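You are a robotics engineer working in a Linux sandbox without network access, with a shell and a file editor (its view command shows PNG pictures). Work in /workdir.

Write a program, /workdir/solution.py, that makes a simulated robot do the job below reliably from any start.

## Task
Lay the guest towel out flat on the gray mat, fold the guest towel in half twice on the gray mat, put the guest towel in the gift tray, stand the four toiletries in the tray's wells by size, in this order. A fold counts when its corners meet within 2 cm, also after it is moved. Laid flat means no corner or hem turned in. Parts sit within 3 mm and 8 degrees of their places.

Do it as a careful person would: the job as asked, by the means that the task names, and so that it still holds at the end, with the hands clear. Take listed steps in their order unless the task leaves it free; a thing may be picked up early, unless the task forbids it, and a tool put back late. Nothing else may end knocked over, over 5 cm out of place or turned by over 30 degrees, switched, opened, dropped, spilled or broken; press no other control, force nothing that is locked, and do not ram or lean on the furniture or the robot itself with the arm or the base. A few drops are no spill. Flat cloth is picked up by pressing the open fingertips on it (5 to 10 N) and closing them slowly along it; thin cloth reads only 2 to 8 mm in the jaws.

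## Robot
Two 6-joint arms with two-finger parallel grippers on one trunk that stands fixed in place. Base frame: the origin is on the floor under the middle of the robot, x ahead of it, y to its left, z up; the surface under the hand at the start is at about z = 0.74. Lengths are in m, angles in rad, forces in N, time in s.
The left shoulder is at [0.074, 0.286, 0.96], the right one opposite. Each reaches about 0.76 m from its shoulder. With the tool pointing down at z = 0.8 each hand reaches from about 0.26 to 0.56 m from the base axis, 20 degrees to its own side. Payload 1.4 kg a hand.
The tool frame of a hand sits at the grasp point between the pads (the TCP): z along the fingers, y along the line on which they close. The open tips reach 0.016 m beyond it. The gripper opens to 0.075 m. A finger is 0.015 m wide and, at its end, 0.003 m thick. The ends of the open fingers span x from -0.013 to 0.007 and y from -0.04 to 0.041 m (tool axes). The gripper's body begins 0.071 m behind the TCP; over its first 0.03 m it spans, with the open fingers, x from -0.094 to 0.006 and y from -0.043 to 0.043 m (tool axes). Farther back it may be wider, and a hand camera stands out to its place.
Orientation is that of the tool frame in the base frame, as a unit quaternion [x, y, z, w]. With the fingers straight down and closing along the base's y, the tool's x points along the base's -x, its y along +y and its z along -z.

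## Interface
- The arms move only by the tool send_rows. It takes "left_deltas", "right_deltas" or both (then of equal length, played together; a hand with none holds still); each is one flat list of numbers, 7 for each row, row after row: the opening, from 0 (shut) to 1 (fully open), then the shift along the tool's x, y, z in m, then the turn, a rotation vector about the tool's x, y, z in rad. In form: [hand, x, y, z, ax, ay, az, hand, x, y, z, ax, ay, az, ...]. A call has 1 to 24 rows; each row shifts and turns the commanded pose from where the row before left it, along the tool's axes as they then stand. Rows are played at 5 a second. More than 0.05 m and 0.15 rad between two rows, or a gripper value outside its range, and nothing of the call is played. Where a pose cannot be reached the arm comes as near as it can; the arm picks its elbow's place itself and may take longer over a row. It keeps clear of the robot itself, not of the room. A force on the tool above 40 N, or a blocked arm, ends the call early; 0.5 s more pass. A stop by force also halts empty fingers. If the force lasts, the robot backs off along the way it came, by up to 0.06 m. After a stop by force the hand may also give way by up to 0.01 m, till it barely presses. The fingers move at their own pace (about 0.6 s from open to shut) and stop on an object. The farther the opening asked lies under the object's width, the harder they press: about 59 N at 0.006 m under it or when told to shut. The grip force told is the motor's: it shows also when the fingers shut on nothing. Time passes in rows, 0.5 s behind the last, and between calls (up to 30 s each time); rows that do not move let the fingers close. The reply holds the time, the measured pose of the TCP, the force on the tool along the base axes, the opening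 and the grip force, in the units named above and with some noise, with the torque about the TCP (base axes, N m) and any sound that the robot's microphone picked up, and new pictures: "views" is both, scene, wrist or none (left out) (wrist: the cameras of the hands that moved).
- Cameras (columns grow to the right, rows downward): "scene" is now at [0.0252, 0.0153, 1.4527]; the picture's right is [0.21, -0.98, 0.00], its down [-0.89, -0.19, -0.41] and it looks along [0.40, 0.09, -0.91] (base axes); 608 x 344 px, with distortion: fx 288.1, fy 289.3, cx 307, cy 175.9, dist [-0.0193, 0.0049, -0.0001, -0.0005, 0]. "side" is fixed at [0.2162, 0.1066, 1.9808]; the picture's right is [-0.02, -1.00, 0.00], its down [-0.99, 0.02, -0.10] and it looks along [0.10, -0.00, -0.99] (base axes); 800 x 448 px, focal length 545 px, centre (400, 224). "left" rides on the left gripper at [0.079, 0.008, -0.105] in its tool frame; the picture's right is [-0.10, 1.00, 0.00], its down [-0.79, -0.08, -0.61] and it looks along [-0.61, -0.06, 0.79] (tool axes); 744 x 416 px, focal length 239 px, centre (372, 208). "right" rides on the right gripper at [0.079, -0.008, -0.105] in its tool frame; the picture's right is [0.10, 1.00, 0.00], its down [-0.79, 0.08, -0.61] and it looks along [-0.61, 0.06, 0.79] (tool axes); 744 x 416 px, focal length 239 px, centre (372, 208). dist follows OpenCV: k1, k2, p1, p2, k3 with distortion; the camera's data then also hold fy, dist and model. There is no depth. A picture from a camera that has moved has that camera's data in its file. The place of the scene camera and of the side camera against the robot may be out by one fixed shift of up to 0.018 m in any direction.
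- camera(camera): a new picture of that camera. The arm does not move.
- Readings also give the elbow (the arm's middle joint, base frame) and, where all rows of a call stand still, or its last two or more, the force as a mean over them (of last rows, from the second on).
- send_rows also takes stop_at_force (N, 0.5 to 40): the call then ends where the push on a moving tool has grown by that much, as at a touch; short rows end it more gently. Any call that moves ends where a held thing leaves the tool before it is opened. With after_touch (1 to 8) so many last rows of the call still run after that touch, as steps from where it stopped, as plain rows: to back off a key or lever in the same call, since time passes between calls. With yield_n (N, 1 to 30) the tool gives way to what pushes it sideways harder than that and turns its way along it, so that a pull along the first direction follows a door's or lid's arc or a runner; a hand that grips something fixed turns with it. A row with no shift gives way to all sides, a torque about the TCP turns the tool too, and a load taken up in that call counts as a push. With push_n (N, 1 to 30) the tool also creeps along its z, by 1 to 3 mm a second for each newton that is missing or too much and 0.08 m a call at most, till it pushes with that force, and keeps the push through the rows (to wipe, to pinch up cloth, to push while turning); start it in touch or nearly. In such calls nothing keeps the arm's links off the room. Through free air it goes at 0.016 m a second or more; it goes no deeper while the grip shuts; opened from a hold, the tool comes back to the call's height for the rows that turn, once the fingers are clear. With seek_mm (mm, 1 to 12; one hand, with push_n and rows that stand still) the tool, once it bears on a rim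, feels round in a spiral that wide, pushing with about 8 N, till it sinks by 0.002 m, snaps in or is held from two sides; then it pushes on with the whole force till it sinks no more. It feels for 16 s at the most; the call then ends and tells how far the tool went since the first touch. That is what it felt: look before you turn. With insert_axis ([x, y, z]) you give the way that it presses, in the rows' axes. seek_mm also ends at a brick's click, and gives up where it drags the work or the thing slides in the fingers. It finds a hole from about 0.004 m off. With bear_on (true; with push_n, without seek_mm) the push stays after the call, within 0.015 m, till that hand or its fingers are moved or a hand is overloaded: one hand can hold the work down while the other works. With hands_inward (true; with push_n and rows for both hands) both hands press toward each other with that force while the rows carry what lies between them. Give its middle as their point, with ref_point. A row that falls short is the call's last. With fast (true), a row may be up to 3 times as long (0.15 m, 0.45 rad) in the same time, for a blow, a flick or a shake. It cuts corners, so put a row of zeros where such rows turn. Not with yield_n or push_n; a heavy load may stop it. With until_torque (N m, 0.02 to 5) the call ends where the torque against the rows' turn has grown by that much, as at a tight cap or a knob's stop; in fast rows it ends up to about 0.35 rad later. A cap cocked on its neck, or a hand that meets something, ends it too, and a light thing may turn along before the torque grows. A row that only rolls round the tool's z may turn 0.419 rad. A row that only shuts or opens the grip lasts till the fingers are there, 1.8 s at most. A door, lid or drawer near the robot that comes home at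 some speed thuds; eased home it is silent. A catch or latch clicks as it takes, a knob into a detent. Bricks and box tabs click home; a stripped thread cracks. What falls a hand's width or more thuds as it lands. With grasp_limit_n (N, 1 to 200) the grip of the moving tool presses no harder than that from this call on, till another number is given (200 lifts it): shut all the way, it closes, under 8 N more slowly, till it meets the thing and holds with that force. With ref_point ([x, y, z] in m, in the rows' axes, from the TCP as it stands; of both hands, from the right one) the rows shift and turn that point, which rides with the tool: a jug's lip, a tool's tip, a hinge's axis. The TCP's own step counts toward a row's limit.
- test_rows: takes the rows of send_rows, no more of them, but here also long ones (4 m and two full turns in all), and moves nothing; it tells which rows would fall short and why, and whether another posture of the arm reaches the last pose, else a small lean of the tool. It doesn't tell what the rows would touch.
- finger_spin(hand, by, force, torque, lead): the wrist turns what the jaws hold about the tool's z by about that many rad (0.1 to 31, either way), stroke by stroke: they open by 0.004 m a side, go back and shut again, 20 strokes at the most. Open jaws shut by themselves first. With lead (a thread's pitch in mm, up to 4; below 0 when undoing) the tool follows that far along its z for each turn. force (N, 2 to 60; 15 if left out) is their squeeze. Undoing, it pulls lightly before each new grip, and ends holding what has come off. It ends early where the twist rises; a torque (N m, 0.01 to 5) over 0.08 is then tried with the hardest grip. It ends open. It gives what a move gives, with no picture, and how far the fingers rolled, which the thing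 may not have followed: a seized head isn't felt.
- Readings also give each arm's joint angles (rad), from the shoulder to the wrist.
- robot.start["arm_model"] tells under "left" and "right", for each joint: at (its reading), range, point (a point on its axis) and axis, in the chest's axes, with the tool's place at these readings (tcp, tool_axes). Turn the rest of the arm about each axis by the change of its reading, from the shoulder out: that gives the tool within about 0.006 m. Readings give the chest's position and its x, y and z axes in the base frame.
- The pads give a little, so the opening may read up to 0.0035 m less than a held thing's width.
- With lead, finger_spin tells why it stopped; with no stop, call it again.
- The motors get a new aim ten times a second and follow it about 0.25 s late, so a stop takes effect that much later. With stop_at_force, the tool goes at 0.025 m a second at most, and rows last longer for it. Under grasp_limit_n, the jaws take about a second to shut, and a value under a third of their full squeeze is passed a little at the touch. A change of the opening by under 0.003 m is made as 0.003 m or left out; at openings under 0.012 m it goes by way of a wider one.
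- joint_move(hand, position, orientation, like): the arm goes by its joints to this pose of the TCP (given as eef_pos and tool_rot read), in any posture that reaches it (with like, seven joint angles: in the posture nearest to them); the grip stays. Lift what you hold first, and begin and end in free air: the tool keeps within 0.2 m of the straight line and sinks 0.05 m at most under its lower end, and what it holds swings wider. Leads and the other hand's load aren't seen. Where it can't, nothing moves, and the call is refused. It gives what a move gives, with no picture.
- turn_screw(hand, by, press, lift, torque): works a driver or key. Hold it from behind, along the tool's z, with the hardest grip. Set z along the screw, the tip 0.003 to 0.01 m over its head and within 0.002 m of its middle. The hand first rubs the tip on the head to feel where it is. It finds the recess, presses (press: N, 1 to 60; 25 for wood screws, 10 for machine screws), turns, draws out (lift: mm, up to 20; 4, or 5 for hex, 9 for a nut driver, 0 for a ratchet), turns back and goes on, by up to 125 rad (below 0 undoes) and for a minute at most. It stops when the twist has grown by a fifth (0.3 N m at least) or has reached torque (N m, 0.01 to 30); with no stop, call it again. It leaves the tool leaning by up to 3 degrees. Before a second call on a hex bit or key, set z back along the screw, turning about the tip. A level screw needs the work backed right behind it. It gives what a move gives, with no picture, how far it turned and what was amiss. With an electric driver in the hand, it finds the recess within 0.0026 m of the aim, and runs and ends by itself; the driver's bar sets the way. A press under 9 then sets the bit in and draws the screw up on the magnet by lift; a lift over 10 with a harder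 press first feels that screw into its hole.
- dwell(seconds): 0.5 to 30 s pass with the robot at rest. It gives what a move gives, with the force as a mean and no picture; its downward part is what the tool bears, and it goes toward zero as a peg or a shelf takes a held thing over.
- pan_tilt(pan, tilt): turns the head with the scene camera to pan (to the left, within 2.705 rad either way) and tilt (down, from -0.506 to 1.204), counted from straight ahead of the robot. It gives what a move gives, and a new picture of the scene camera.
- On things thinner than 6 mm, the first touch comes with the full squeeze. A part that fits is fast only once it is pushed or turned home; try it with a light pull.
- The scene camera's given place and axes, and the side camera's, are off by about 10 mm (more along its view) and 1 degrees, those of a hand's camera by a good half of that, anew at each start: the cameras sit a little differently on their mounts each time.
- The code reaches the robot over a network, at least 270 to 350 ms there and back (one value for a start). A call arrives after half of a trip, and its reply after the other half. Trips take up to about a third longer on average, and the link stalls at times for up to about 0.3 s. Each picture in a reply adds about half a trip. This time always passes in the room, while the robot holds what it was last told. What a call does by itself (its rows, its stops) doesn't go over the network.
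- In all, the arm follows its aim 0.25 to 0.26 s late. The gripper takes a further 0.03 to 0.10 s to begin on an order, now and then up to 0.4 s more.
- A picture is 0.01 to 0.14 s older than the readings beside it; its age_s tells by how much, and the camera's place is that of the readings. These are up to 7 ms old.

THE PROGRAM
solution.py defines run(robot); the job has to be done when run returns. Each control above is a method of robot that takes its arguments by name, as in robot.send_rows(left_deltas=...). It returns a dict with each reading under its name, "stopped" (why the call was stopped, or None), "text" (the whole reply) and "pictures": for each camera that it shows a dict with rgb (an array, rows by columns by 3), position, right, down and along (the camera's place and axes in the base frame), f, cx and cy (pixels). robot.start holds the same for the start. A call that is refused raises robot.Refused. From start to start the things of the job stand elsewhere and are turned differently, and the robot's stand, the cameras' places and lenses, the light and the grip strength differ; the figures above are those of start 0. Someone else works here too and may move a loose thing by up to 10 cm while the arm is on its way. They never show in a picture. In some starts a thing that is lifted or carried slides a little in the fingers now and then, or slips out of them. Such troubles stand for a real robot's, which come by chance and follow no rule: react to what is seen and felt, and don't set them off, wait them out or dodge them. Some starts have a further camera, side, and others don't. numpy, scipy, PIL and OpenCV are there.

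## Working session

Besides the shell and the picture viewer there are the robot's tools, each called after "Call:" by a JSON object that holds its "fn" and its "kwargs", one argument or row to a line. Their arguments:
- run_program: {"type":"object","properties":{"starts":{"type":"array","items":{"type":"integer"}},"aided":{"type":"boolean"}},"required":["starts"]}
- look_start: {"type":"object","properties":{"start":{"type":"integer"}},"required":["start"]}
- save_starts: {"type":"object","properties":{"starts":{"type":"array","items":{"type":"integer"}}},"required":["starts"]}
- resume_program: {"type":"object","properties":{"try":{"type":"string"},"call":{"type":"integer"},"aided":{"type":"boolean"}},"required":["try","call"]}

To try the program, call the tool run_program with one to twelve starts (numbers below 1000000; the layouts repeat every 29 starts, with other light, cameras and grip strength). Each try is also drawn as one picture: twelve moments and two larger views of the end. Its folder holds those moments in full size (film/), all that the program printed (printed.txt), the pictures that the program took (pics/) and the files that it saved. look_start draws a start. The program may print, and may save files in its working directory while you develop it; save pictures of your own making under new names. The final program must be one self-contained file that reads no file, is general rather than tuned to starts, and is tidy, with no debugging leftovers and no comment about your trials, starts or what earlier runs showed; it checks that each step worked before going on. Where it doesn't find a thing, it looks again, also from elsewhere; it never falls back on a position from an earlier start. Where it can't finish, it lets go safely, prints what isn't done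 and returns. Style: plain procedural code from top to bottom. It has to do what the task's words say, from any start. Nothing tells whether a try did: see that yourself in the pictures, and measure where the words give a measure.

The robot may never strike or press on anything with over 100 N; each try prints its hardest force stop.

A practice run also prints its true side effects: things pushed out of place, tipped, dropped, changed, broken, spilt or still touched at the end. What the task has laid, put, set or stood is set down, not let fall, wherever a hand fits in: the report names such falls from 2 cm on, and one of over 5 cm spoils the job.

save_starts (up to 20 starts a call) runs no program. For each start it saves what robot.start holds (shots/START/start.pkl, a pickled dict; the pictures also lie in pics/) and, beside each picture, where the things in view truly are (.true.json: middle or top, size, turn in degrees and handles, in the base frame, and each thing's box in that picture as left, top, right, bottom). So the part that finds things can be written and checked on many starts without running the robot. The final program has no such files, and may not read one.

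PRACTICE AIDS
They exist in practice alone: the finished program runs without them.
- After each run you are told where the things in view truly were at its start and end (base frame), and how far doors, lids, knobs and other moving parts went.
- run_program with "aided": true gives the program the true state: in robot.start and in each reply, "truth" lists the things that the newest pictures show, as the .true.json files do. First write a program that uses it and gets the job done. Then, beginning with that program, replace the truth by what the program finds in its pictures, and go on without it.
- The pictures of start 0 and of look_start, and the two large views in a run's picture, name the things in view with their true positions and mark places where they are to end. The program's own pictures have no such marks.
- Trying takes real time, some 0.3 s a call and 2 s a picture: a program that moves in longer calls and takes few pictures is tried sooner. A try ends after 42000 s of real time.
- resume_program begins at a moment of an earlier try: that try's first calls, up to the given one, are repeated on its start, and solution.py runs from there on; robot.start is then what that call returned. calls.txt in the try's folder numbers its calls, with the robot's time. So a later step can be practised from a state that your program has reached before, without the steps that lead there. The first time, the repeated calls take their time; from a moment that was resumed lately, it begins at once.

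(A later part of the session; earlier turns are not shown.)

```bash
cd /workdir; cat tools/summ.py tools/ev.py tools/fake.py tools/cc.py tools/build.sh; python tools/ev.py 025 1; python tools/ev.py 025 fold1,fold2,after
```

```text
import sys,re,glob,os,numpy as np
for d in sorted(glob.glob(f'/workdir/runs/{sys.argv[1]}_start*'),key=lambda s:int(s.split('start')[-1])):
    out=[]
    for l in open(d+'/log.txt'):
        m=re.match(r'\[(\d+)\] ([\w ]+?) TOWEL (\[\[.*\]\]) open ([\d.]+)',l)
        if m:
            c=np.array(eval(m.group(3))); t=m.group(2)
            if t.startswith('look'): out.append(f'L{float(m.group(4))*100:.0f}')
            elif t in('hung1','seesaw','shaken','hung2'): out.append(f'{t[0]+t[-1]}:{np.linalg.norm(c[0]-c[3])*100:.0f}')
            elif t=='fold1': 
                e=sorted(np.linalg.norm((c-np.roll(c,-1,0))[:,:2],axis=1))[:2]; out.append('F1 %.1f %.1f'%(e[0]*100,e[1]*100))
            elif t in('fold2','moved'): out.append('%s %.1f/%.1f'%(t,*[100*np.linalg.norm((c[:,None]-c)[...,:k],axis=-1).max() for k in(2,3)]))
        elif re.match(r'\[\d+\] closed',l): out.append(l.split()[2][0]+'%.1f'%(float(re.search(r'\] ([\d.]+) \[',l).group(1))*1000))
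        elif re.match(r'\[\d+\] pair',l): out.append('('+l.split()[2]+')')
        elif re.match(r'\[\d+\] (MISS|FLAT)',l): out.append(l.split()[1])
        elif 'passed its limit' in l: out.append('FORCE'+l.split()[0])
    print(os.path.basename(d)[9:],'v%d'%(int(d.split('start')[-1])//29%12),' '.join(out))
# per-start event table: fold 1 (top - bottom per side), then the 4-corner stack after each step
import sys,re,glob,os,numpy as np
np.set_printoptions(precision=1,suppress=True,linewidth=200)
def events(d):
    out=[]; n=0
    for l in open(d+'/log.txt'):
        if l.startswith('  #'): n=int(l.split()[0][1:]); continue
        m=re.match(r'\[(\d+)\] ([\w ]+?) TOWEL (\[\[.*\]\]) open ([\d.]+) top ([\d.]+)',l)
        if m: out.append((m.group(2),np.array(eval(m.group(3)))*100,n,int(m.group(1)),float(m.group(5))))
        elif ' FLAT' in l or ' MISS' in l or '] op ' in l or '] far ' in l: out.append((l.split(' ',1)[1].strip(),None,n,0,0))
    return out
def runs(k): return sorted(glob.glob(f'/workdir/runs/{k}_start*'),key=lambda s:int(s.split('start')[-1]))
def span(c,k=2): return np.linalg.norm((c[:,None]-c)[...,:k],axis=-1).max()
if __name__=='__main__':
  for d in runs(sys.argv[1]):
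    E=events(d); tags=[e[0] for e in E]
    if 'fold1' not in tags: continue
    c=E[tags.index('fold1')][1]; y=np.argsort(c[:,1]); R=y[:2][np.argsort(c[y[:2],2])]; L=y[2:][np.argsort(c[y[2:],2])]
    print(d.split('start')[-1],open(d+'/log.txt').readline()[4:90].strip())
    if sys.argv[2]=='1':
        F=E[tags.index('FLAT'):tags.index('fold1')+1]; hov=[e[1] for e in F if e[0]=='hover'][-1]
        for h,(lo,u) in (('right',R),('left',L)):
            ws=[e[0].split()[-3:] for e in F if e[0].startswith('far '+h)]
            print('  ',h[0],'W/F',' '.join('%s/%.1f'%(w[0] if w[0]=='None' else '%.1f'%(float(w[0])*100),float(w[2])*100) for w in ws),'drag(%+.1f %+.1f)'%tuple([e[1] for e in F if e[0]=='pinned'][0][lo,:2]-hov[lo,:2]),' '.join('%s(%+.1f %+.1f %.1f)'%(e[0][:4],*(e[1][u]-e[1][lo])) for e in F if e[0] in('opened','lifted','patted')))
    else:
        order=[L[0],L[1],R[1],R[0]]; op=''
        for t,c,n,ts,top in E[tags.index('fold1')+1:]:
            if c is None: op=t; continue
            if t.split()[0] not in sys.argv[2].split(','): continue
            r=c[order]-[*c[:,:2].mean(0),74.13]
            print('   %-12s'%t,' '.join('(%+.1f %+.1f %.1f)'%(q[1],q[0],q[2]) for q in r),'span %.1f at %.1f %.1f top %.1f #%d'%(span(c),*c[:,:2].mean(0),top*100-74.13,n))
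# offline smoke test: flat-shaded pictures, perfect arms, towel follows a script
import sys,pickle,numpy as np,os,json,importlib.util,cv2,copy,time
sys.path.insert(0,'/workdir/tools')
import viz
from scipy.spatial.transform import Rotation as Rot
class Fake:
    class Refused(Exception): pass
    def __init__(s,n,mod):
        s.start=pickle.load(open(f'/workdir/shots/{n%29}/start.pkl','rb')); s.m=mod; s.T=viz.truth(n)
        s.start['truth']=list(s.T.values()); s.r=dict(s.start); s.k=0; s.mount={}; s.releases=0; s.held=False; s.shut=False
        for h in('left','right'):
            p,R=s.pose(s.start,h); q=s.start['pictures'][h]; s.mount[h]=R.T@(np.array(q['position'])-p),R.T@np.column_stack([q['right'],q['down'],q['along']])
        s.head=dict(s.start['pictures']['scene']); s.mat=np.array(s.T['gray mat_top']['top'][:2])
    def pose(s,r,h): return np.array(r[h+'_eef_pos']),Rot.from_quat(r[h+'_tool_rot']).as_matrix()
    def towel(s):
        k=s.releases-1; m=s.m; f=lambda P:m.from_frame(np.array(P),m.state['place'])
        if k<0:
            e=pickle.load(open('/workdir/tmp/rims.pkl','rb'))[0]; o=s.mat-[0.371,0.19]; return e[4][:,:2]+o,e[2][::3]+o
        if k==0: P=f([[0.06,0.15],[0.06,-0.18],[0.3,-0.06],[0.31,0.15]]); return P[[3,0,1,2]],P
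        if k==1 and s.held and s.r['left_eef_pos'][2]>0.79 and s.r['right_eef_pos'][2]>0.79 and s.r['left_grip_width']<0.01 and s.r['right_grip_width']<0.01: P=f([[0.02,0.188],[0.02,-0.188],[0.155,-0.188],[0.155,0.188]])
        elif k==1: P=f([[0,0.188],[0,-0.188],[0.258,-0.188],[0.258,0.188]])
        elif k==2: P=f([[0.02,0.188],[0.02,-0.188],[0.15,-0.188],[0.15,0.188]])
        else: P=f([[0.025,0.188],[0.025,0.005],[0.155,0.005],[0.155,0.188]])
        return P,P
    def render(s,name,r):
        q=dict(s.head if name=='scene' else s.start['pictures'][name])
        if name!='scene':
            p,R=s.pose(r,name); cp,cR=s.mount[name]; A=R@cR; q.update(position=p+R@cp,right=A[:,0],down=A[:,1],along=A[:,2])
        q={k:(np.array(v) if isinstance(v,list) else v) for k,v in q.items()}
        if q.get('dist') is None: q.pop('dist',None)
        im=np.zeros_like(q['rgb']); im[:]=(200,155,105)
        def poly(P,col):
            P=np.concatenate([np.linspace(a,b,20) for a,b in zip(P,np.roll(P,-1,0))]); uv=viz.proj(q,P)-0.5; uv=np.clip(uv[np.isfinite(uv).all(1)],-9000,9000)
            if len(uv)>2: cv2.fillPoly(im,[np.round(uv*16).astype(np.int32)],col,cv2.LINE_AA,4)
        poly(viz.rect(s.mat,[0.4,0.9],0,0.7413)[::30],(150,150,150))
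        b=s.T['black prep board']; poly(viz.rect(b['centre'],b['size'],b['yaw'],0.75)[::30],(70,70,72))
        b=s.T['gift tray']; poly(viz.rect(b['centre'],b['size'],b['yaw'],0.774)[::30],(105,80,70))
        P=s.towel()[1]; poly(np.c_[P,np.full(len(P),0.745)],(160,135,200))
        if name!='scene':
            for side in(1,-1):
                uv=viz.proj(q,p+s.m.finger_points(r[name+'_grip_width']+0.002,side)@R.T)-0.5; cv2.fillConvexPoly(im,cv2.convexHull(np.round(uv).astype(np.int32)),(35,35,35))
        q['rgb']=im; return q
    def done(s,r,cams):
        r['pictures']={c:s.render(c,r) for c in cams}; t=copy.deepcopy(s.start['truth'])
        for x in t:
            if x['name']=='guest towel': x['own_corners']=np.c_[s.towel()[0],np.full(4,0.743)].tolist(); x['lies_open']=1.0 if s.releases==2 else 0.4
        r['truth']=t; s.r=r; return r
    def pan_tilt(s,pan,tilt):
        a=np.array([np.cos(pan)*np.cos(tilt),np.sin(pan)*np.cos(tilt),-np.sin(tilt)]); r=np.array([np.sin(pan),-np.cos(pan),0])
        s.head.update(along=a,right=r,down=np.cross(a,r)); return s.done(dict(s.r),['scene'])
    def camera(s,camera): return s.done(dict(s.r),[camera])
    def send_rows(s,**k):
        r=dict(s.r); lim=3 if k.get('fast') else 1; s.k+=1; hs=[h for h in('left','right') if h+'_deltas' in k]; r['stopped']=None; r['text']=''
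        for h in hs:
            p,R=s.pose(r,h)
            rows=np.array(k[h+'_deltas']).reshape(-1,7); assert 1<=len(rows)<=24
            bad=9;room=9
            for row in rows:
                assert np.linalg.norm(row[1:4])<=0.05*lim+1e-9 and np.linalg.norm(row[4:])<=0.15*lim+1e-9
                p=p+R@row[1:4];R=R@Rot.from_rotvec(row[4:]).as_matrix()
                bad=min(bad,s.m.reach_margin(h,p,R)); room=min(room,s.m.clearance(p+s.m.hand_points(h,row[0]*0.075)@R.T).min())
            if bad<0 or room<0: print('  call',s.k,h,'margin',round(float(bad),3),'room',round(float(room),3),p.round(3),s.m.joint_angles(h,p,R)[0].round(1))
            if 'push_n' in k: p=p+R[:,2]*(0.7445-p[2]-0.016*R[2,2])/R[2,2]; s.held=True
            r[h+'_eef_pos']=p.tolist();r[h+'_tool_rot']=Rot.from_matrix(R).as_quat().tolist();r[h+'_grip_width']=max(0.005,row[0]*0.075)
        if s.held and 'push_n' not in k and row[0]>0.1 and all(r[h+'_grip_width']>0.01 for h in('left','right')) and s.shut: s.held=False; s.releases+=1
        s.shut=any(r[h+'_grip_width']<0.01 for h in('left','right'))
        r['time_s']+=len(rows)*0.2+0.9
        return s.done(r,{'wrist':hs,'scene':['scene'],'both':hs+['scene']}.get(k.get('views'),[]))
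for n in map(int,sys.argv[1:]):
    d=f'/workdir/tmp/fake_start{n}'; os.system(f'rm -rf {d}; mkdir -p {d}/pics'); os.chdir(d); t0=time.time()
    sp=importlib.util.spec_from_file_location('sol','/workdir/solution.py');m=importlib.util.module_from_spec(sp);sp.loader.exec_module(m)
    f=Fake(n,m); m.run(f); print(n,'ok sim',round(f.r['time_s']),'calls',f.k,'real',round(time.time()-t0)); sys.stdout.flush(); os.system('grep -E "${PAT:-MISS}" log.txt | grep -v TOWEL | grep -v "^  #" | head -20')
# rectified wrist crops around the true corners at tagged events: cc.py RUNS tags cams [after [until]]
import sys,re,pickle,numpy as np,cv2,importlib.util,os
sys.path.insert(0,'/workdir/tools')
from ev import runs
from looks import trace
def load():
    cwd=os.getcwd(); os.makedirs('/workdir/tmp/fake_start0',exist_ok=True); os.chdir('/workdir/tmp/fake_start0')
    sp=importlib.util.spec_from_file_location('sol','/workdir/solution.py');m=importlib.util.module_from_spec(sp);sp.loader.exec_module(m); os.chdir(cwd); return m
def view_of(m,d,e,cam):
    m.state.update({k:v for k,v in e['st'].items() if v is not None})
    r=dict(e['reply']); f=[x for x in e['files'] if cam in x][0]
    r['pictures']={cam:{**r['pictures'][cam],'rgb':cv2.imread(f'{d}/pics/{f}')[...,::-1].copy()}}
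    m.state['reply']=r; return m.seen(cam,r)
def tagged(d,tags,after=None,until=None):
    tr=trace(d); n=0; on=after is None
    for l in open(d+'/log.txt'):
        if l.startswith('  #'): n=int(l.split()[0][1:]); continue
        if not on: on=after in l; continue
        g=re.match(r'\[(\d+)\] ([\w ]+?) TOWEL (\[\[.*\]\]) open',l)
        if g and g.group(2)==until: return
        if g and g.group(2).split()[0] in tags: yield g.group(2),tr[n],np.array(eval(g.group(3)))
if __name__=='__main__':
    m=load(); tiles=[]; a=sys.argv
    for R in a[1].split(','):
      for d in (runs(R) if len(R)==3 else ['/workdir/runs/'+R]):
        for t,e,c in tagged(d,a[2].split(','),*a[4:]):
            for cam in a[3].split(','):
                if not any(cam in x for x in e['files']): continue
                v=view_of(m,d,e,cam); near=c[np.argsort(np.linalg.norm(c[:,:2]-v['tool'][0][:2],axis=1))]
                near=near[np.linalg.norm(near[:,:2]-near[0,:2],axis=1)<0.08]; mid=near.mean(0); z=near[:,2].max()
                px,half=260,0.06; g=np.linspace(half,-half,px); P=np.stack(np.meshgrid(g+mid[0]-0.015,g+mid[1]-0.015*np.sign(mid[1]-c[:,1].mean()+1e-3),[0.7413+0.0045*len(near)],indexing='ij'),-1)[:,:,0]
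                uv=m.project(v,P).astype(np.float32); o=cv2.remap(v['rgb'][...,::-1].copy(),uv[...,0],uv[...,1],cv2.INTER_CUBIC)
                o=np.clip((o.astype(float)-o.mean())*2+128,0,255).astype(np.uint8)
                for k,p in enumerate(near[np.argsort(near[:,2])]):
                    q=m.on_level(v,m.project(v,p),P[0,0,2]); u=(int((P[0,0,1]-q[1])/2/half*px),int((P[0,0,0]-q[0])/2/half*px)); cv2.circle(o,u,2,(0,0,255),-1); cv2.putText(o,str(k+1),(u[0]-10,u[1]-4),0,0.4,(0,255,255),1)
                cv2.putText(o,d.split('start')[-1]+' '+t+' '+cam[0],(2,12),0,0.45,(0,0,0),1); tiles.append(o)
    print(len(tiles)); tiles=tiles[int(os.environ.get('SKIP',0)):][:24]
    while len(tiles)%6: tiles.append(tiles[0]*0)
    cv2.imwrite('/workdir/tmp/m.png',np.vstack([np.hstack(tiles[i:i+6]) for i in range(0,len(tiles),6)]))
#!/bin/bash
cd /workdir; cat $(for n in "$@"; do echo src/$n.py; done) > solution.py; python -m py_compile solution.py && wc -l solution.py
747 {'glide': 0.006, 'from2': 0.04, 'depth2': 0.035, 'depth3': 0.055, 'drag': 0.03}
   r W/F 15.3/6.9 15.1/3.8 12.7/5.7 12.8/4.0 12.5/3.5 drag(-0.5 +0.0) open(+0.7 +0.6 0.7) lift(+0.7 +0.6 0.6)
   l W/F 14.7/7.2 15.0/4.3 13.3/5.8 12.9/3.8 12.6/3.6 drag(-0.2 +0.0) open(+0.3 +0.0 1.0) lift(+0.5 +0.0 0.8)
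841 {'glide': 0.015, 'from2': 0.03, 'depth2': 0.035, 'depth3': 0.055, 'drag': 0.03}
   r W/F 15.8/7.6 14.4/4.6 12.7/5.9 12.9/3.6 13.1/3.8 13.2/3.8 13.2/3.8 drag(+0.0 +0.6) open(-0.5 +0.5 0.9) lift(-0.5 +0.6 0.7)
   l W/F 14.7/7.4 14.7/4.6 13.0/6.1 12.9/3.9 12.9/3.5 12.9/3.5 13.1/3.7 drag(+0.0 -0.1) open(-4.7 -0.1 0.4) lift(-1.8 +0.1 1.4)
999 {'glide': 0.006, 'from2': 0.03, 'depth2': 0.035, 'depth3': 0.045, 'drag': 0.01}
   r W/F 15.9/7.1 14.3/4.1 12.8/5.1 12.7/4.0 12.6/3.7 drag(+0.3 +0.2) open(+0.1 +0.0 0.6) lift(+0.1 +0.0 0.6)
   l W/F 14.9/7.3 15.1/4.6 13.6/5.9 13.2/3.7 13.1/3.7 13.0/3.5 drag(-0.1 +0.0) open(-0.4 -0.2 1.2) lift(+0.1 -0.3 0.7)
1035 {'glide': 0.015, 'from2': 0.03, 'depth2': 0.035, 'depth3': 0.045, 'drag': 0.03}
   r W/F 15.6/7.3 13.7/4.3 12.3/5.5 12.2/4.1 12.7/3.9 12.6/4.0 drag(-1.4 +0.1) open(+1.9 +1.0 0.6) lift(+1.9 +0.9 0.6)
   l W/F 14.1/7.4 15.2/4.5 13.6/6.0 13.1/3.8 13.1/3.6 13.1/3.6 13.1/3.7 drag(+0.0 -0.1) open(-0.6 +0.9 1.3) lift(-0.4 +0.9 0.4)
747 {'glide': 0.006, 'from2': 0.04, 'depth2': 0.035, 'depth3': 0.055, 'drag': 0.03}
   fold2        (+0.4 -0.4 0.2) (+0.4 +0.1 0.8) (+1.1 -0.1 1.5) (-1.8 +0.4 3.1) span 2.9 at 42.6 49.7 top 4.3 #133
   after tray   (+2.5 +1.5 1.7) (+1.2 +1.6 2.2) (-1.4 +0.5 2.1) (-2.2 -3.5 3.6) span 6.9 at 58.0 -11.8 top 6.8 #153
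   after all    (+2.5 +1.5 1.7) (+1.2 +1.6 2.2) (-1.4 +0.5 2.1) (-2.2 -3.5 3.6) span 6.9 at 58.0 -11.8 top 6.8 #188
841 {'glide': 0.015, 'from2': 0.03, 'depth2': 0.035, 'depth3': 0.055, 'drag': 0.03}
   fold2        (+0.5 +0.0 0.3) (+0.8 -1.5 1.0) (+0.5 +0.1 0.9) (-1.9 +1.3 1.1) span 3.9 at 46.5 49.1 top 3.6 #120
   after tray   (-0.2 +0.7 3.4) (+1.0 +1.1 3.2) (+0.6 +0.4 3.5) (-1.4 -2.4 4.0) span 4.2 at 45.8 -15.9 top 5.1 #140
   after all    (-0.2 +0.7 3.4) (+1.0 +1.1 3.2) (+0.6 +0.4 3.5) (-1.4 -2.4 4.0) span 4.2 at 45.8 -15.9 top 5.1 #174
999 {'glide': 0.006, 'from2': 0.03, 'depth2': 0.035, 'depth3': 0.045, 'drag': 0.01}
   fold2        (+0.3 +0.0 0.2) (+0.1 +0.1 1.0) (+0.8 -0.5 1.8) (-1.1 +0.3 2.6) span 2.1 at 42.8 52.0 top 4.0 #113
   after tray   (+0.5 +0.7 1.8) (+0.8 +0.5 2.4) (+0.0 +0.7 3.1) (-1.5 -1.9 3.7) span 3.3 at 47.9 -8.9 top 5.3 #133
   after all    (+0.5 +0.7 1.8) (+0.8 +0.5 2.4) (+0.0 +0.7 3.1) (-1.5 -1.9 3.7) span 3.3 at 47.9 -8.9 top 5.3 #175
1035 {'glide': 0.015, 'from2': 0.03, 'depth2': 0.035, 'depth3': 0.045, 'drag': 0.03}
   fold2        (-0.9 +0.2 0.2) (-0.1 -0.1 0.6) (+0.4 +1.0 1.3) (+0.6 -1.0 2.4) span 2.0 at 49.1 53.8 top 4.0 #147
   after tray   (+0.8 -0.7 1.7) (+0.2 +0.9 1.7) (-0.8 +0.5 2.7) (-0.1 -0.6 3.7) span 2.0 at 55.4 -8.4 top 6.4 #167
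   after all    (+0.8 -0.8 1.7) (+0.2 +0.8 1.7) (-0.8 +0.5 2.7) (-0.1 -0.5 3.7) span 2.0 at 55.5 -8.4 top 6.4 #193
```

View /workdir/tmp/m.png

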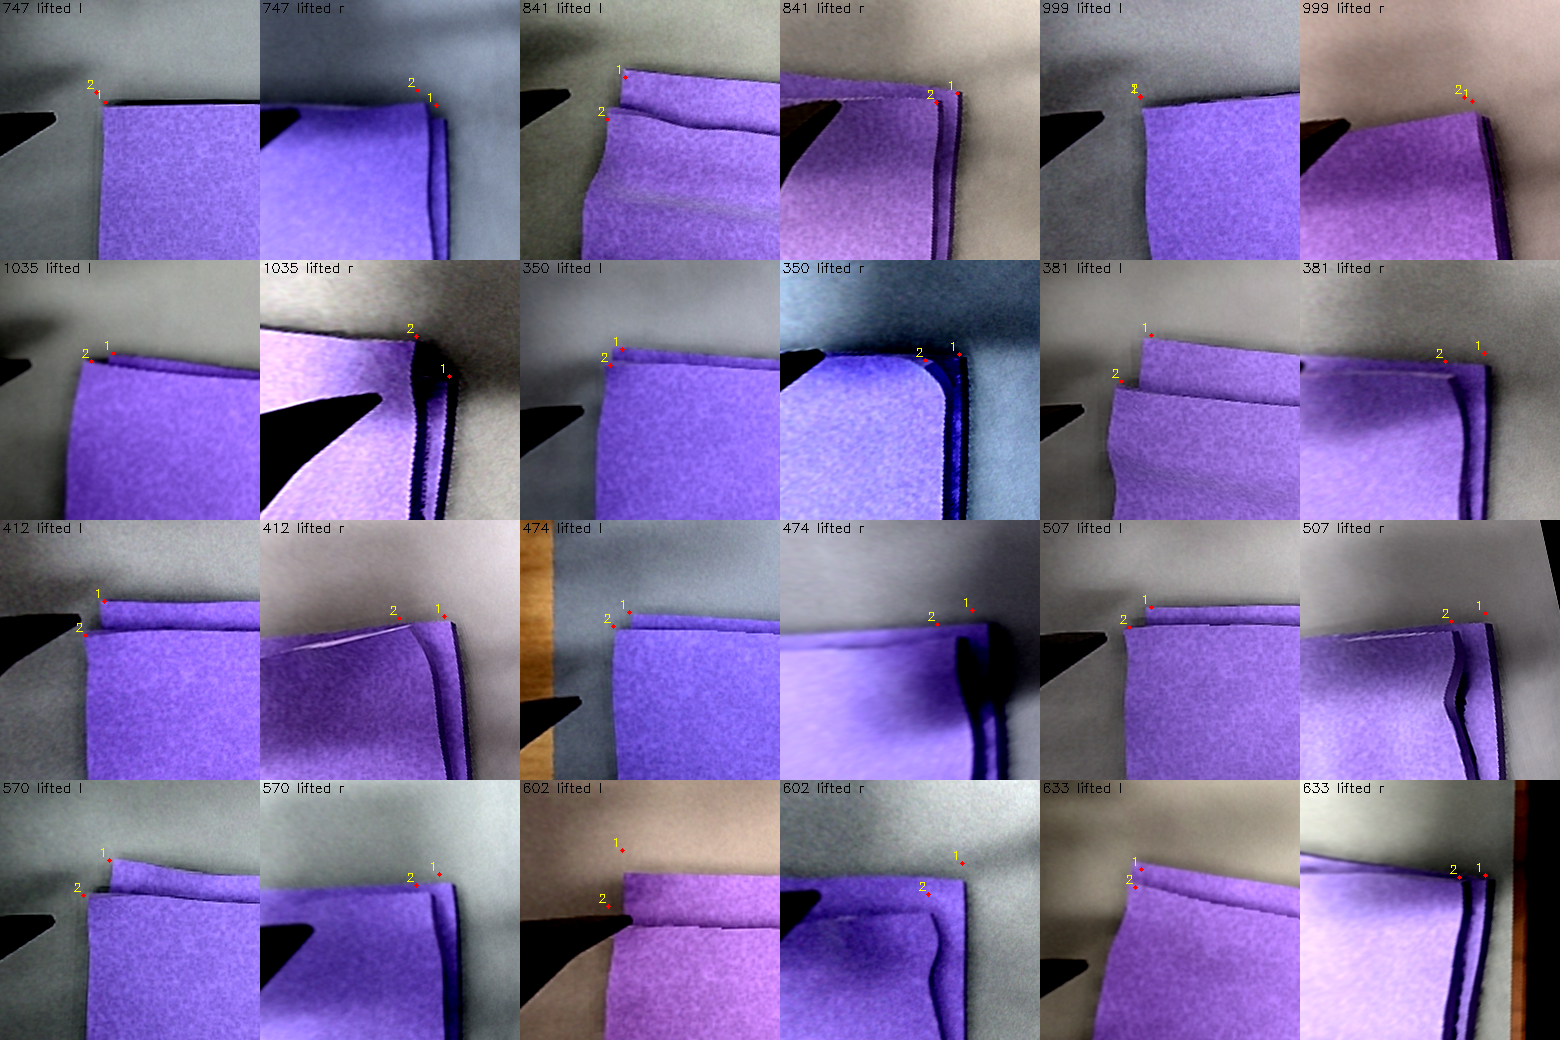

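```bash
cd /workdir; cat tools/looks.py; python tools/summ.py 024 | cut -c1-220; python tools/summ.py 025 | cut -c1-260; python tools/looks.py 024,025 1 1
```

```text
# top-down crops of every scene look in the flattening, with true corners: looks.py RUN [first [count]]
import sys,re,glob,os,pickle,numpy as np,cv2
sys.path.insert(0,'/workdir/tools'); import viz
from ev import runs
def trace(d):
    tr=[]
    with open(d+'/trace.pkl','rb') as f:
        while True:
            try: tr.append(pickle.load(f))
            except EOFError: return tr
def topview(d,e,cam,c,mid,half=0.27,px=200,z=0.745):
    f=[x for x in e['files'] if cam in x][0]; im=cv2.imread(f'{d}/pics/{f}'); q={k:(np.array(v) if isinstance(v,list) else v) for k,v in e['reply']['pictures'][cam].items()}
    g=np.linspace(half,-half,px); X,Y=np.meshgrid(g+mid[0],g+mid[1],indexing='ij'); P=np.stack([X,Y,X*0+z],-1).reshape(-1,3)
    uv=(viz.proj(q,P)-0.5).reshape(px,px,2).astype(np.float32); o=cv2.remap(im,uv[...,0],uv[...,1],cv2.INTER_LINEAR)
    for n,p in zip('ABCD',c):
        u=(int((half-(p[1]-mid[1]))/2/half*px),int((half-(p[0]-mid[0]))/2/half*px)); cv2.circle(o,u,2,(0,0,255),-1); cv2.putText(o,n,(u[0]+3,u[1]-2),0,0.4,(0,0,0),1)
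    return o
if __name__=='__main__':
    first=int(sys.argv[2]) if len(sys.argv)>2 else 1; cnt=int(sys.argv[3]) if len(sys.argv)>3 else 1; tiles=[]
    for R in sys.argv[1].split(','):
      for d in (runs(R) if len(R)==3 else ['/workdir/runs/'+R]):
        tr=trace(d); n=0; L=[]
        for l in open(d+'/log.txt'):
            if l.startswith('  #'): n=int(l.split()[0][1:])
            m=re.match(r'\[(\d+)\] look TOWEL (\[\[.*\]\]) open ([\d.]+)',l)
            if m: L.append((n,np.array(eval(m.group(2))),m.group(3)))
        mat=tr[-1]['st']['mat']
        for k in range(first,first+cnt):
            if k>=len(L): tiles.append(np.zeros((260,260,3),np.uint8)); continue
            n,c,o=L[k]; t=topview(d,tr[n],'scene',c,[mat[0],mat[1]+0.12],0.3,260); cv2.putText(t,d.split('start')[-1]+f' {k} {o}',(2,12),0,0.45,(0,0,0),1); tiles.append(t)
    while len(tiles)%6: tiles.append(tiles[0]*0)
    cv2.imwrite('/workdir/tmp/m.png',np.vstack([np.hstack(tiles[i:i+6]) for i in range(0,len(tiles),6)]))
350 v0 L31 l5.0 L68 (BC) r2.8 l3.1 h1:22 L83 (BC) r4.3 l4.0 h1:37 L100 FLAT r5.0 l2.8 F1 0.1 0.6 l8.7 fold2 2.1/2.2 l17.0
381 v1 L31 l6.0 L70 (BC) r4.8 l3.4 h1:20 L86 (BC) r2.4 l3.6 h1:36 L100 FLAT r3.1 l3.4 F1 0.8 2.2 l5.8 fold2 3.8/3.8 l17.0
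412 v2 L31 l4.7 L73 (BC) r4.4 l3.6 h1:22 L81 (BC) r4.9 l3.2 h1:33 L93 (BC) r4.4 l2.9 h1:36 L100 FLAT r5.3 l3.8 F1 1.0 1.4
443 v3 L31 l3.7 L76 (BC) r4.7 l2.8 h1:21 L83 (BC) (-A) (C-) l4.0 L36 (BC) r2.2 l4.3 h1:35 MISS L97
474 v4 L31 l5.1 L61 (B-) (-A) (B-) (A-) l3.1 L73 (CB) (--) (--) (B-) r2.7 l2.7 h1:26 L79 (B-) r4.4 l7.1 h1:33 L99 FLAT r3.1 l4.8 F1 0.8 0.9
507 v5 L31 l3.1 L74 (BC) r2.6 l2.9 h1:21 L84 (BC) r5.2 l3.6 h1:37 L99 FLAT r4.9 l4.7 F1 0.9 1.0 l8.6 fold2 3.3/3.7 l13.8
539 v6 L31 l3.7 L65 (BC) r6.5 l0.0 l0.0 MISS L65 (C-) (-A) l6.0 MISS L23 (-B) (AB) (A-) (--) l6.3 L35
570 v7 L31 l3.6 L64 (BC) r5.6 l4.8 h1:22 L85 (BC) r4.8 l2.8 h1:35 L99 FLAT r5.0 l3.0 F1 0.8 1.6 l4.0 fold2 3.6/4.0 l22.4
602 v8 L31 l3.6 L61 (BC) r5.0 l2.9 h1:22 L83 (BC) r4.3 l6.5 h1:34 L98 FLAT r4.3 l3.2 F1 2.1 2.6 l7.2 fold2 5.1/5.1 l16.9
633 v9 L31 l4.2 L71 (BC) r6.3 l3.9 h1:20 L82 (BC) r4.8 l6.0 h1:30 L96 FLAT r3.0 l3.0 F1 0.4 0.9 l7.5 fold2 4.0/4.0 l14.7
665 v10 L31 l4.4 L67 (BC) r5.3 l5.3 h1:21 L84 (BC) r4.6 l3.7 h1:36 L100 FLAT r4.4 l7.8 F1 0.5 1.9 l7.6 fold2 3.6/3.6 l33.8
695 v11 L31 l5.0 L65 (B-) (-A) (-A) (--) l2.7 L66 (CB) r3.8 l5.4 h1:34 L99 FLAT r3.4 l2.9 F1 0.4 1.2 l7.7 fold2 3.7/4.1 l15.7
712 v0 L31 l2.6 L61 (BC) r6.1 l1.9 h1:21 MISS L32 (BC) r6.1 l2.6 h1:33 L90 (B-) r7.7 l2.9 h1:37 L91 l4.5 L49 (-B) r5.4 l6.1 h1:26 L84
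747 v1 L31 l5.0 L66 (BC) r4.0 MISS L67 (BC) r6.4 l3.2 h1:21 L82 (BC) r4.4 l7.8 h1:35 L99 FLAT r5.0 l4.4 F1 0.5 0.9 l8.4 fold2 2.9/3.7 l14.4
760 v2 L31 l6.9 L70 (BC) r7.8 l2.5 h1:23 L86 (BC) r3.9 l5.1 h1:23 L87 (BC) r3.5 l4.6 h1:32 L86 l6.7 MISS L22 (--) (-B) (--) (--) l6.4 L46
793 v3 L31 l4.2 L60 (AB) (A-) r3.9 l2.3 h1:34 L56 (-A) (A-) r7.0 l6.0 h1:36 L52 (A-) r7.3 l4.4 h1:36 L57 l4.4 L42 (DA) (DA) (A-) r3.1 l6.0 h1:37 L75
837 v4 L31 l3.1 L59 (AC) r5.7 l2.4 h1:20 L43 (AC) r5.3 l4.2 h1:20 L42 (AC) r2.9 l2.7 h1:20 L42 l5.2 L53 (AC) r3.6 l2.1 MISS L36
841 v5 L31 l3.4 L68 (BC) r4.8 l4.1 h1:22 L87 (BC) r2.4 l3.1 h1:36 L100 FLAT r4.8 l2.7 F1 0.8 1.8 l4.8 fold2 3.9/3.9 l14.6
891 v6 L31 l6.5 L59 (AB) (AC) r4.8 l2.4 h1:19 L41 (AC) r3.8 l6.7 h1:20 L44 (AC) r4.3 l4.3 h1:21 L44 l4.3 MISS L28 (--) (--) (--) (--) l8.6 L54
917 v7 L31 l3.7 L60 (AC) r3.7 l5.3 MISS L42 (DA) (AC) l4.2 L43 (-A) (AD) (DA) l2.5 MISS L26 (--) (-D) (-D) (D-) l3.3 L47 (C-) (-C) (--) (--) l4.3 L54 (-C) r5.1 l6.2 h1:35 L70
943 v8 L31 l3.4 L63 (BC) (-C) (-A) (C-) l4.1 MISS L27 (A-) (--) (-A) (--) l6.8 L34 (-C) (A-) (C-) (-C) l4.1 MISS L22 (--) (--) (--) (--) l5.1 L40 (--) (C-) (--) r4.4 l4.8 h1:29 L51 (C-) r4.4 l6.5 h1:27 L53
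961 v9 L31 l3.7 L63 (BC) r4.5 FORCE#32 MISS L63 (BC) (-A) (C-) (-B) l3.0 L56 (CB) r2.1 l2.7 MISS L37 (-B) r4.2 l4.0 h1:35 L57 (AC) (-B) r3.8 l4.5 h1:36 L56
999 v10 L31 l5.3 L69 (BC) r4.6 l5.5 h1:20 L81 (BC) r2.8 l4.1 h1:35 L100 FLAT r5.1 l5.1 F1 0.1 0.3 l8.5 fold2 2.1/2.8 FORCE#121 l15.6
1035 v11 L31 l3.4 L58 (BC) r7.3 l2.7 MISS L22 (--) (--) (--) (--) l5.2 MISS L23 (--) (--) (--) (--) l6.0 L42 (DA) r5.0 l2.7 h1:35 L99 FLAT r5.0 l5.5 F1 1.0 2.1 l8.4 fold2 2.0/2.9 l11.2
```

View /workdir/tmp/m.png

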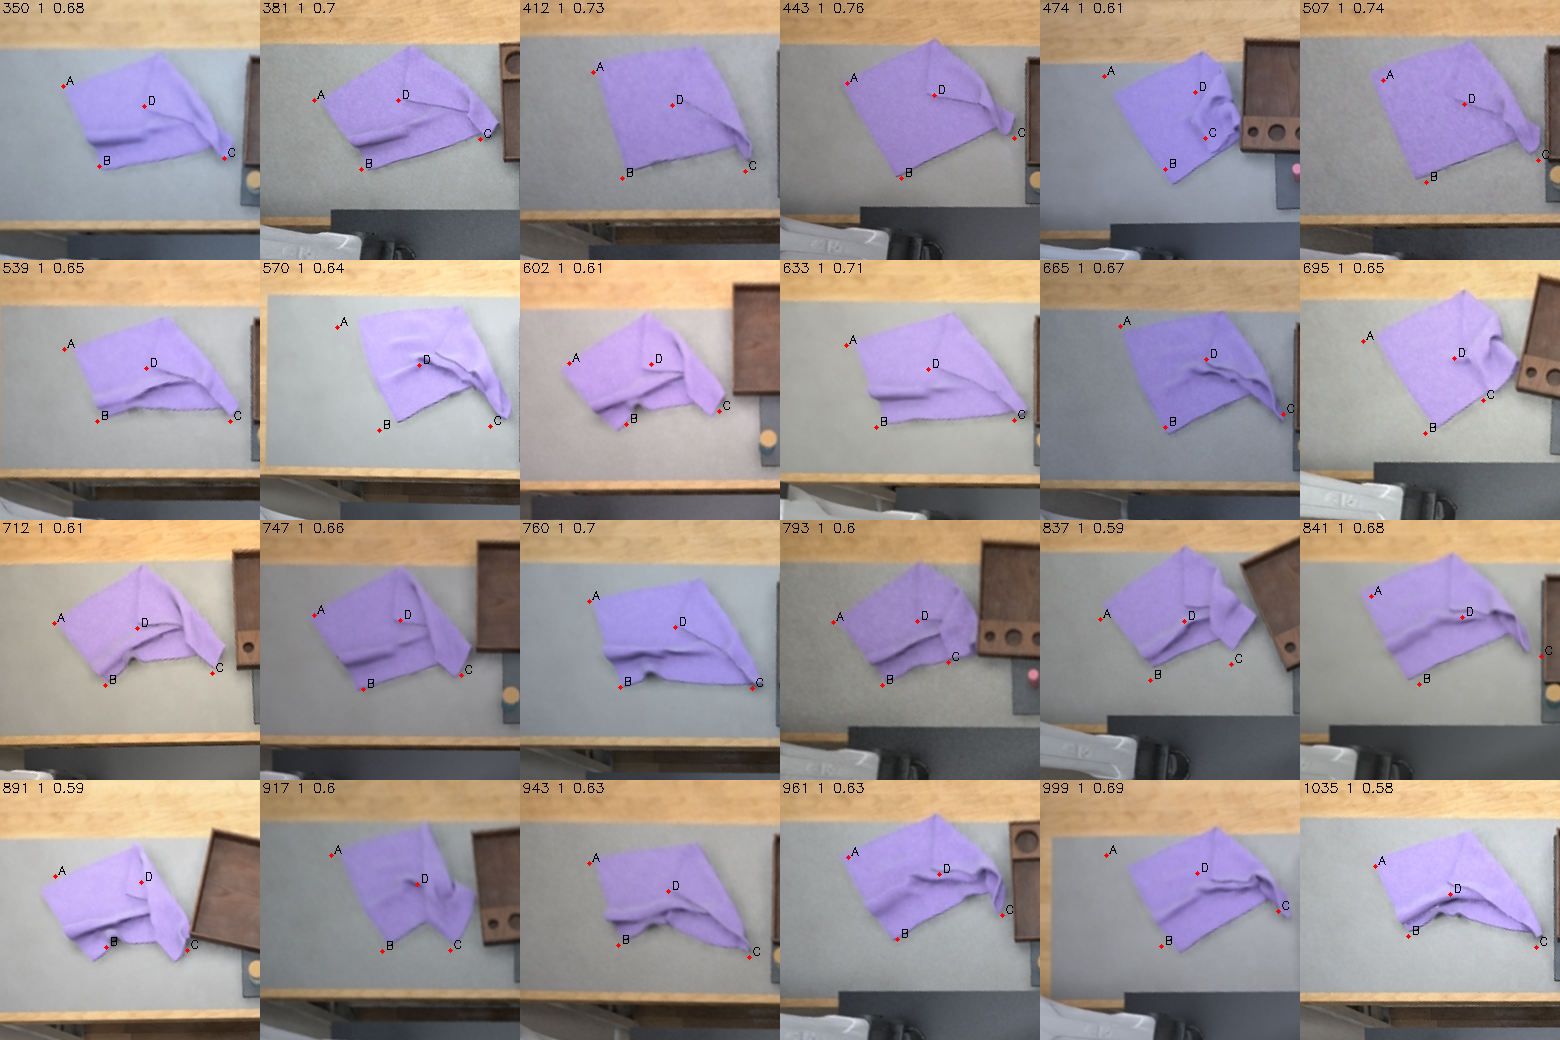

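```bash
cd /workdir; grep -hE "\] spread" runs/02[45]_*/log.txt | awk '{printf "%.3f ", $3}'; echo; grep -E "NOTE|MISS|anchor" runs/025_start943/log.txt | cut -c1-330 | head -12; cat src/e_tray.py | sed -n 1,90p; grep -n "^def " src/j_things.py src/k_wells.py
```

```text
0.022 0.024 0.019 0.013 0.023 0.013 0.007 0.020 0.006 0.052 0.050 0.018 0.012 0.020 0.029 0.018 0.019 0.034 0.029 0.022 0.020 0.016 0.008 0.015 0.006 0.012 0.053 0.015 0.011 0.035 0.037 0.029 0.005 0.004 0.001 0.010 0.011 0.009 0.005 0.014 0.005 0.011 0.003 0.009 0.004 0.002 0.007 0.008 0.002 0.016 0.018 
[38] anchor [0.3622 0.2222 0.1961] 0.0 [0.1961 0.     0.    ]
[75] anchor [0.3622 0.2222 0.1961] 0.0 [0.1961 0.     0.    ]
  #32 t=80.5 real=417 send_rows {'left_deltas': 24} l [0.447, 0.5368, 1.0795] F[-1.3, -2.2, 0.9] w0.0041 g53.4  ['NOTE left hand out of reach, approached as far as the arm can: row 20 (row 20: joint 4 at its end (1 is at the shoulder); short by 0.004 m and 0.052 rad)'] []
  #33 t=81.7 real=425 send_rows {'left_deltas': 24} l [0.445, 0.5345, 1.0764] F[-0.9, -0.9, -0.4] w0.0041 g53.4  ['NOTE left hand out of reach, approached as far as the arm can: row 1 (row 1: joint 4 at its end (1 is at the shoulder); short by 0.01 m and 0.122 rad)'] []
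  #34 t=82.8 real=431 send_rows {'left_deltas': 24} l [0.4426, 0.5334, 1.0735] F[7.1, 8.2, 5.6] w0.0041 g52.4  ['NOTE left hand out of reach, approached as far as the arm can: row 1 (row 1: joint 4 at its end (1 is at the shoulder); short by 0.011 m and 0.122 rad)'] []
  #35 t=83.9 real=437 send_rows {'left_deltas': 24} l [0.4418, 0.5331, 1.0726] F[3.2, 3.8, 2.2] w0.0041 g53.1  ['NOTE left hand out of reach, approached as far as the arm can: row 1 (row 1: joint 4 at its end (1 is at the shoulder); short by 0.012 m and 0.122 rad)'] []
  #36 t=85.0 real=443 send_rows {'left_deltas': 24} l [0.4415, 0.5352, 1.0735] F[3.2, 2.8, 1.3] w0.0041 g52.9  ['NOTE left hand out of reach, approached as far as the arm can: row 1 (row 1: joint 4 at its end (1 is at the shoulder); short by 0.012 m and 0.122 rad)'] []
  #37 t=86.1 real=450 send_rows {'left_deltas': 24} l [0.4407, 0.5355, 1.0722] F[8.2, 8.8, 5.8] w0.0041 g53.6  ['NOTE left hand out of reach, approached as far as the arm can: row 1 (row 1: joint 4 at its end (1 is at the shoulder); short by 0.011 m and 0.122 rad)'] []
  #38 t=87.2 real=457 send_rows {'left_deltas': 24} l [0.4392, 0.5371, 1.0738] F[-5.1, -4.7, -5.0] w0.0041 g52.5  ['NOTE left hand out of reach, approached as far as the arm can: row 1 (row 1: joint 4 at its end (1 is at the shoulder); short by 0.012 m and 0.122 rad)'] []
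  #39 t=88.4 real=464 send_rows {'left_deltas': 24} l [0.4375, 0.5379, 1.0708] F[5.0, 6.5, 3.3] w0.0041 g53.4  ['NOTE left hand out of reach, approached as far as the arm can: row 1 (row 1: joint 4 at its end (1 is at the shoulder); short by 0.011 m and 0.122 rad)'] []
  #40 t=89.5 real=470 send_rows {'left_deltas': 23} l [0.4371, 0.5386, 1.07] F[0.7, 1.4, -0.6] w0.0041 g52.7  ['NOTE left hand out of reach, approached as far as the arm can: row 1 (row 1: joint 4 at its end (1 is at the shoulder); short by 0.011 m and 0.122 rad)'] []
[90] MISS

# ---------------------------------------------------------------- the tray

TRAY_HALF = np.array([0.127, 0.12])
BOARD_HALF = np.array([0.165, 0.135])
WALL, BOARD_TOP, FLOOR, STRIP_TOP, RIM = 0.005, 0.75, 0.7565, 0.769, 0.774
STRIP, WELL_LINE, COMPARTMENT = 0.0507, 0.0862, np.array([-0.036, 0.0])
WELLS = {"pot": (0.0818, 0.026), "vial": (0.0199, 0.0153), "tube": (-0.0381, 0.0193), "balm": (-0.092, 0.0113)}


def tray_edges(pose, seen_from):
    """The tray's outline; its frame's x runs from the towel's compartment to the wells."""
    local = in_frame(seen_from, pose)
    count = 24 if seen_from[2] > 1.2 else 48
    rows = []
    for n in np.array([[1.0, 0, 0], [-1, 0, 0], [0, 1, 0], [0, -1, 0]]):
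        t = at(left_of(n), 0.0)
        out, half = np.abs(n[:2]) @ TRAY_HALF, np.abs(t[:2]) @ TRAY_HALF
        beyond = local @ n[:2] - out
        a, b = n * out - t * half, n * out + t * half
        z = BOARD_TOP + 0.001 if beyond > 0 else RIM
        rows.append(straight_edge(at(a, z), at(b, z), n, TRAY, beyond < 0.03 or count > 24, count))
        rows.append(straight_edge(at(a, RIM), at(b, RIM), n, LIGHT, beyond > 0.012, count))
        a, b = n * (out - WALL) - t * (half - WALL), n * (out - WALL) + t * (half - WALL)
        a[0], b[0] = min(a[0], STRIP), min(b[0], STRIP)
        shown, top = local @ n[:2] < a @ n - 0.03, STRIP_TOP if n[0] > 0 else RIM
        rows.append(straight_edge(at(a, top), at(b, top), -n, LIGHT, shown))
        rows.append(straight_edge(at(a, FLOOR), at(b, FLOOR), n, LIGHT, shown))
    for along, radius in WELLS.values():
        centre = np.array([WELL_LINE, along])
        n = at(ray(heading(centre - local) + np.linspace(-1.1, 1.1, 14)), 0.0)
        slant = length(centre - local) / (seen_from[2] - RIM)
        rows.append(edge(at(centre, STRIP_TOP) + n * radius, at(left_of(n), 0.0), -n, LIGHT, slant > 0.2))
        rows.append(edge(at(centre, FLOOR) + n * radius, at(left_of(n), 0.0), n, LIGHT, 0.2 < slant < 80 * radius)[3:-3])
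    rows = np.vstack(rows)
    rows[:, :9] = (rows[:, :9].reshape(-1, 3) @ turn(UP * pose[2]).T).reshape(-1, 9)
    rows[:, :2] += pose[:2]
    return rows


def tray_solids(pose):
    """The tray as boxes that the hands keep clear of."""
    (u, v), wall = TRAY_HALF, WALL / 2
    boxes = [((0, 0), (u, v), FLOOR), (((u + STRIP) / 2, 0), ((u - STRIP) / 2, v), STRIP_TOP)]
    for sign in (1, -1):
        boxes += [((sign * (u - wall), 0), (wall, v), RIM), ((0, sign * (v - wall)), (u, wall), RIM)]
    return {f"tray {k}": (np.append(from_frame(middle, pose), pose[2]), np.array(half), 0.0, top)
            for k, (middle, half, top) in enumerate(boxes)}


def fit_tray(view, pose, windows=(4, 3, 2), spread=(0.02, 0.02, 0.1)):
    pose, counts = fit_outlines([(lambda x: (view, tray_edges(x, view["p"])), range(3))], pose, spread, windows)
    return pose, counts[0]


def find_tray(view):
    grid = plan_grid(0.006, (0.1, -0.5), (0.85, 0.8))
    brown = sample(view["maps"][TRAY], project(view, at(grid, RIM - 0.005)))
    brown *= box_distance(in_frame(grid, state["mat"]), MAT) < 0.12

    def pattern(local):
        d = box_distance(local, TRAY_HALF)
        return [0.5 * share(d < 0) + 0.5 * share((d < 0) & (d > -0.02)) - share((d > 0) & (d < 0.02))]
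    rough, score = best_match([brown], grid, pattern, 0.2, np.radians(np.arange(0, 90, 3)))
    if score < 0.4:
        return None
    fits = [fit_tray(view, rough + [0, 0, k * np.pi / 2], (6, 4, 3, 2)) for k in range(4)]
    pose, counts = max(fits, key=lambda fit: fit[1][1] / max(fit[1][0], 1))
    return pose if counts[1] > 0.3 * counts[0] else None


def find_board(view, tray):
    """The dark board that tray and toiletries stand on; the robot's plate may hide its near side."""
    grid = plan_grid(0.005, (0.0, -0.5), (0.85, 0.8))
    light = sample(view["light"], project(view, at(grid, BOARD_TOP)))
    off_mat = box_distance(in_frame(grid, state["mat"]), MAT)
    dark = ramp(np.percentile(light[off_mat < 0], 75) - light, 0.3, 0.55) - 0.5
    dark *= (box_distance(in_frame(grid, tray), TRAY_HALF) > 0.012) & (off_mat < 0.02) & (grid[..., 0] > 0.2)

    def pattern(local):
        d = box_distance(local, BOARD_HALF)
        return [share((d < 0) & (d > -0.03)) + share(d < 0) - share((d > 0) & (d < 0.015))]
    pose, score = best_match([dark.astype(np.float32)], grid, pattern, 0.24, state["mat"][2] + np.radians(np.arange(-15, 16, 3)))
    clear = {**view, "hidden": view["maps"][TRAY] > 0.5}
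    sight = (lambda x: (clear, rectangle_edges(x, BOARD_HALF, BOARD_TOP, LIGHT, 1, 40)), range(3))
    return fit_outlines([sight], pose, (0.02, 0.02, 0.05), (6, 4, 3))[0] if score > 0.1 else None
src/j_things.py:13:def own_colour(view, name):
src/j_things.py:24:def upright(axis):
src/j_things.py:29:def thing_outline(name, eye):
src/j_things.py:48:def grain(layers, faint):
src/j_things.py:56:def fit_thing(view, name, foot, axes, spread):
src/j_things.py:79:def ground(xy):
src/j_things.py:85:def thing_pixels(view, name, foot, axes):
src/j_things.py:94:def find_thing(view, name, middle, size):
src/j_things.py:126:def note_thing(name, foot, axes):
src/j_things.py:136:def without_things(view, names):
src/k_wells.py:10:def note_tray(pose):
src/k_wells.py:17:def well(name, tray=None):
src/k_wells.py:21:def without_load(view):
src/k_wells.py:26:def other_views():
src/k_wells.py:41:def shows(view, name, foot, axes):
src/k_wells.py:47:def take_stock(stood):
src/k_wells.py:69:def tray_near(view):
src/k_wells.py:75:def grasp_pose(name, foot, axes, spin, lean):
src/k_wells.py:81:def best_spin(hand, name, foot, axes, lean, spare):
src/k_wells.py:95:def plan_move(name):
src/k_wells.py:110:def free_spots(name):
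src/k_wells.py:121:def close_look(hand, name):
src/k_wells.py:146:def approach(name):
src/k_wells.py:166:def pick(hand, name, p, R):
src/k_wells.py:180:def in_hand(hand, name, held):
src/k_wells.py:196:def standing_pose(hand, held, foot):
src/k_wells.py:203:def held_lean(held):
src/k_wells.py:207:def bring(hand, name, held, goal):
src/k_wells.py:230:def well_in_view(hand, name):
src/k_wells.py:248:def set_upright(hand, name, held, spot=None):
src/k_wells.py:280:def release(hand, name):
src/k_wells.py:287:def in_well(hand, name):
src/k_wells.py:300:def stand_in_well(name):
src/k_wells.py:325:def stand_toiletries():
```

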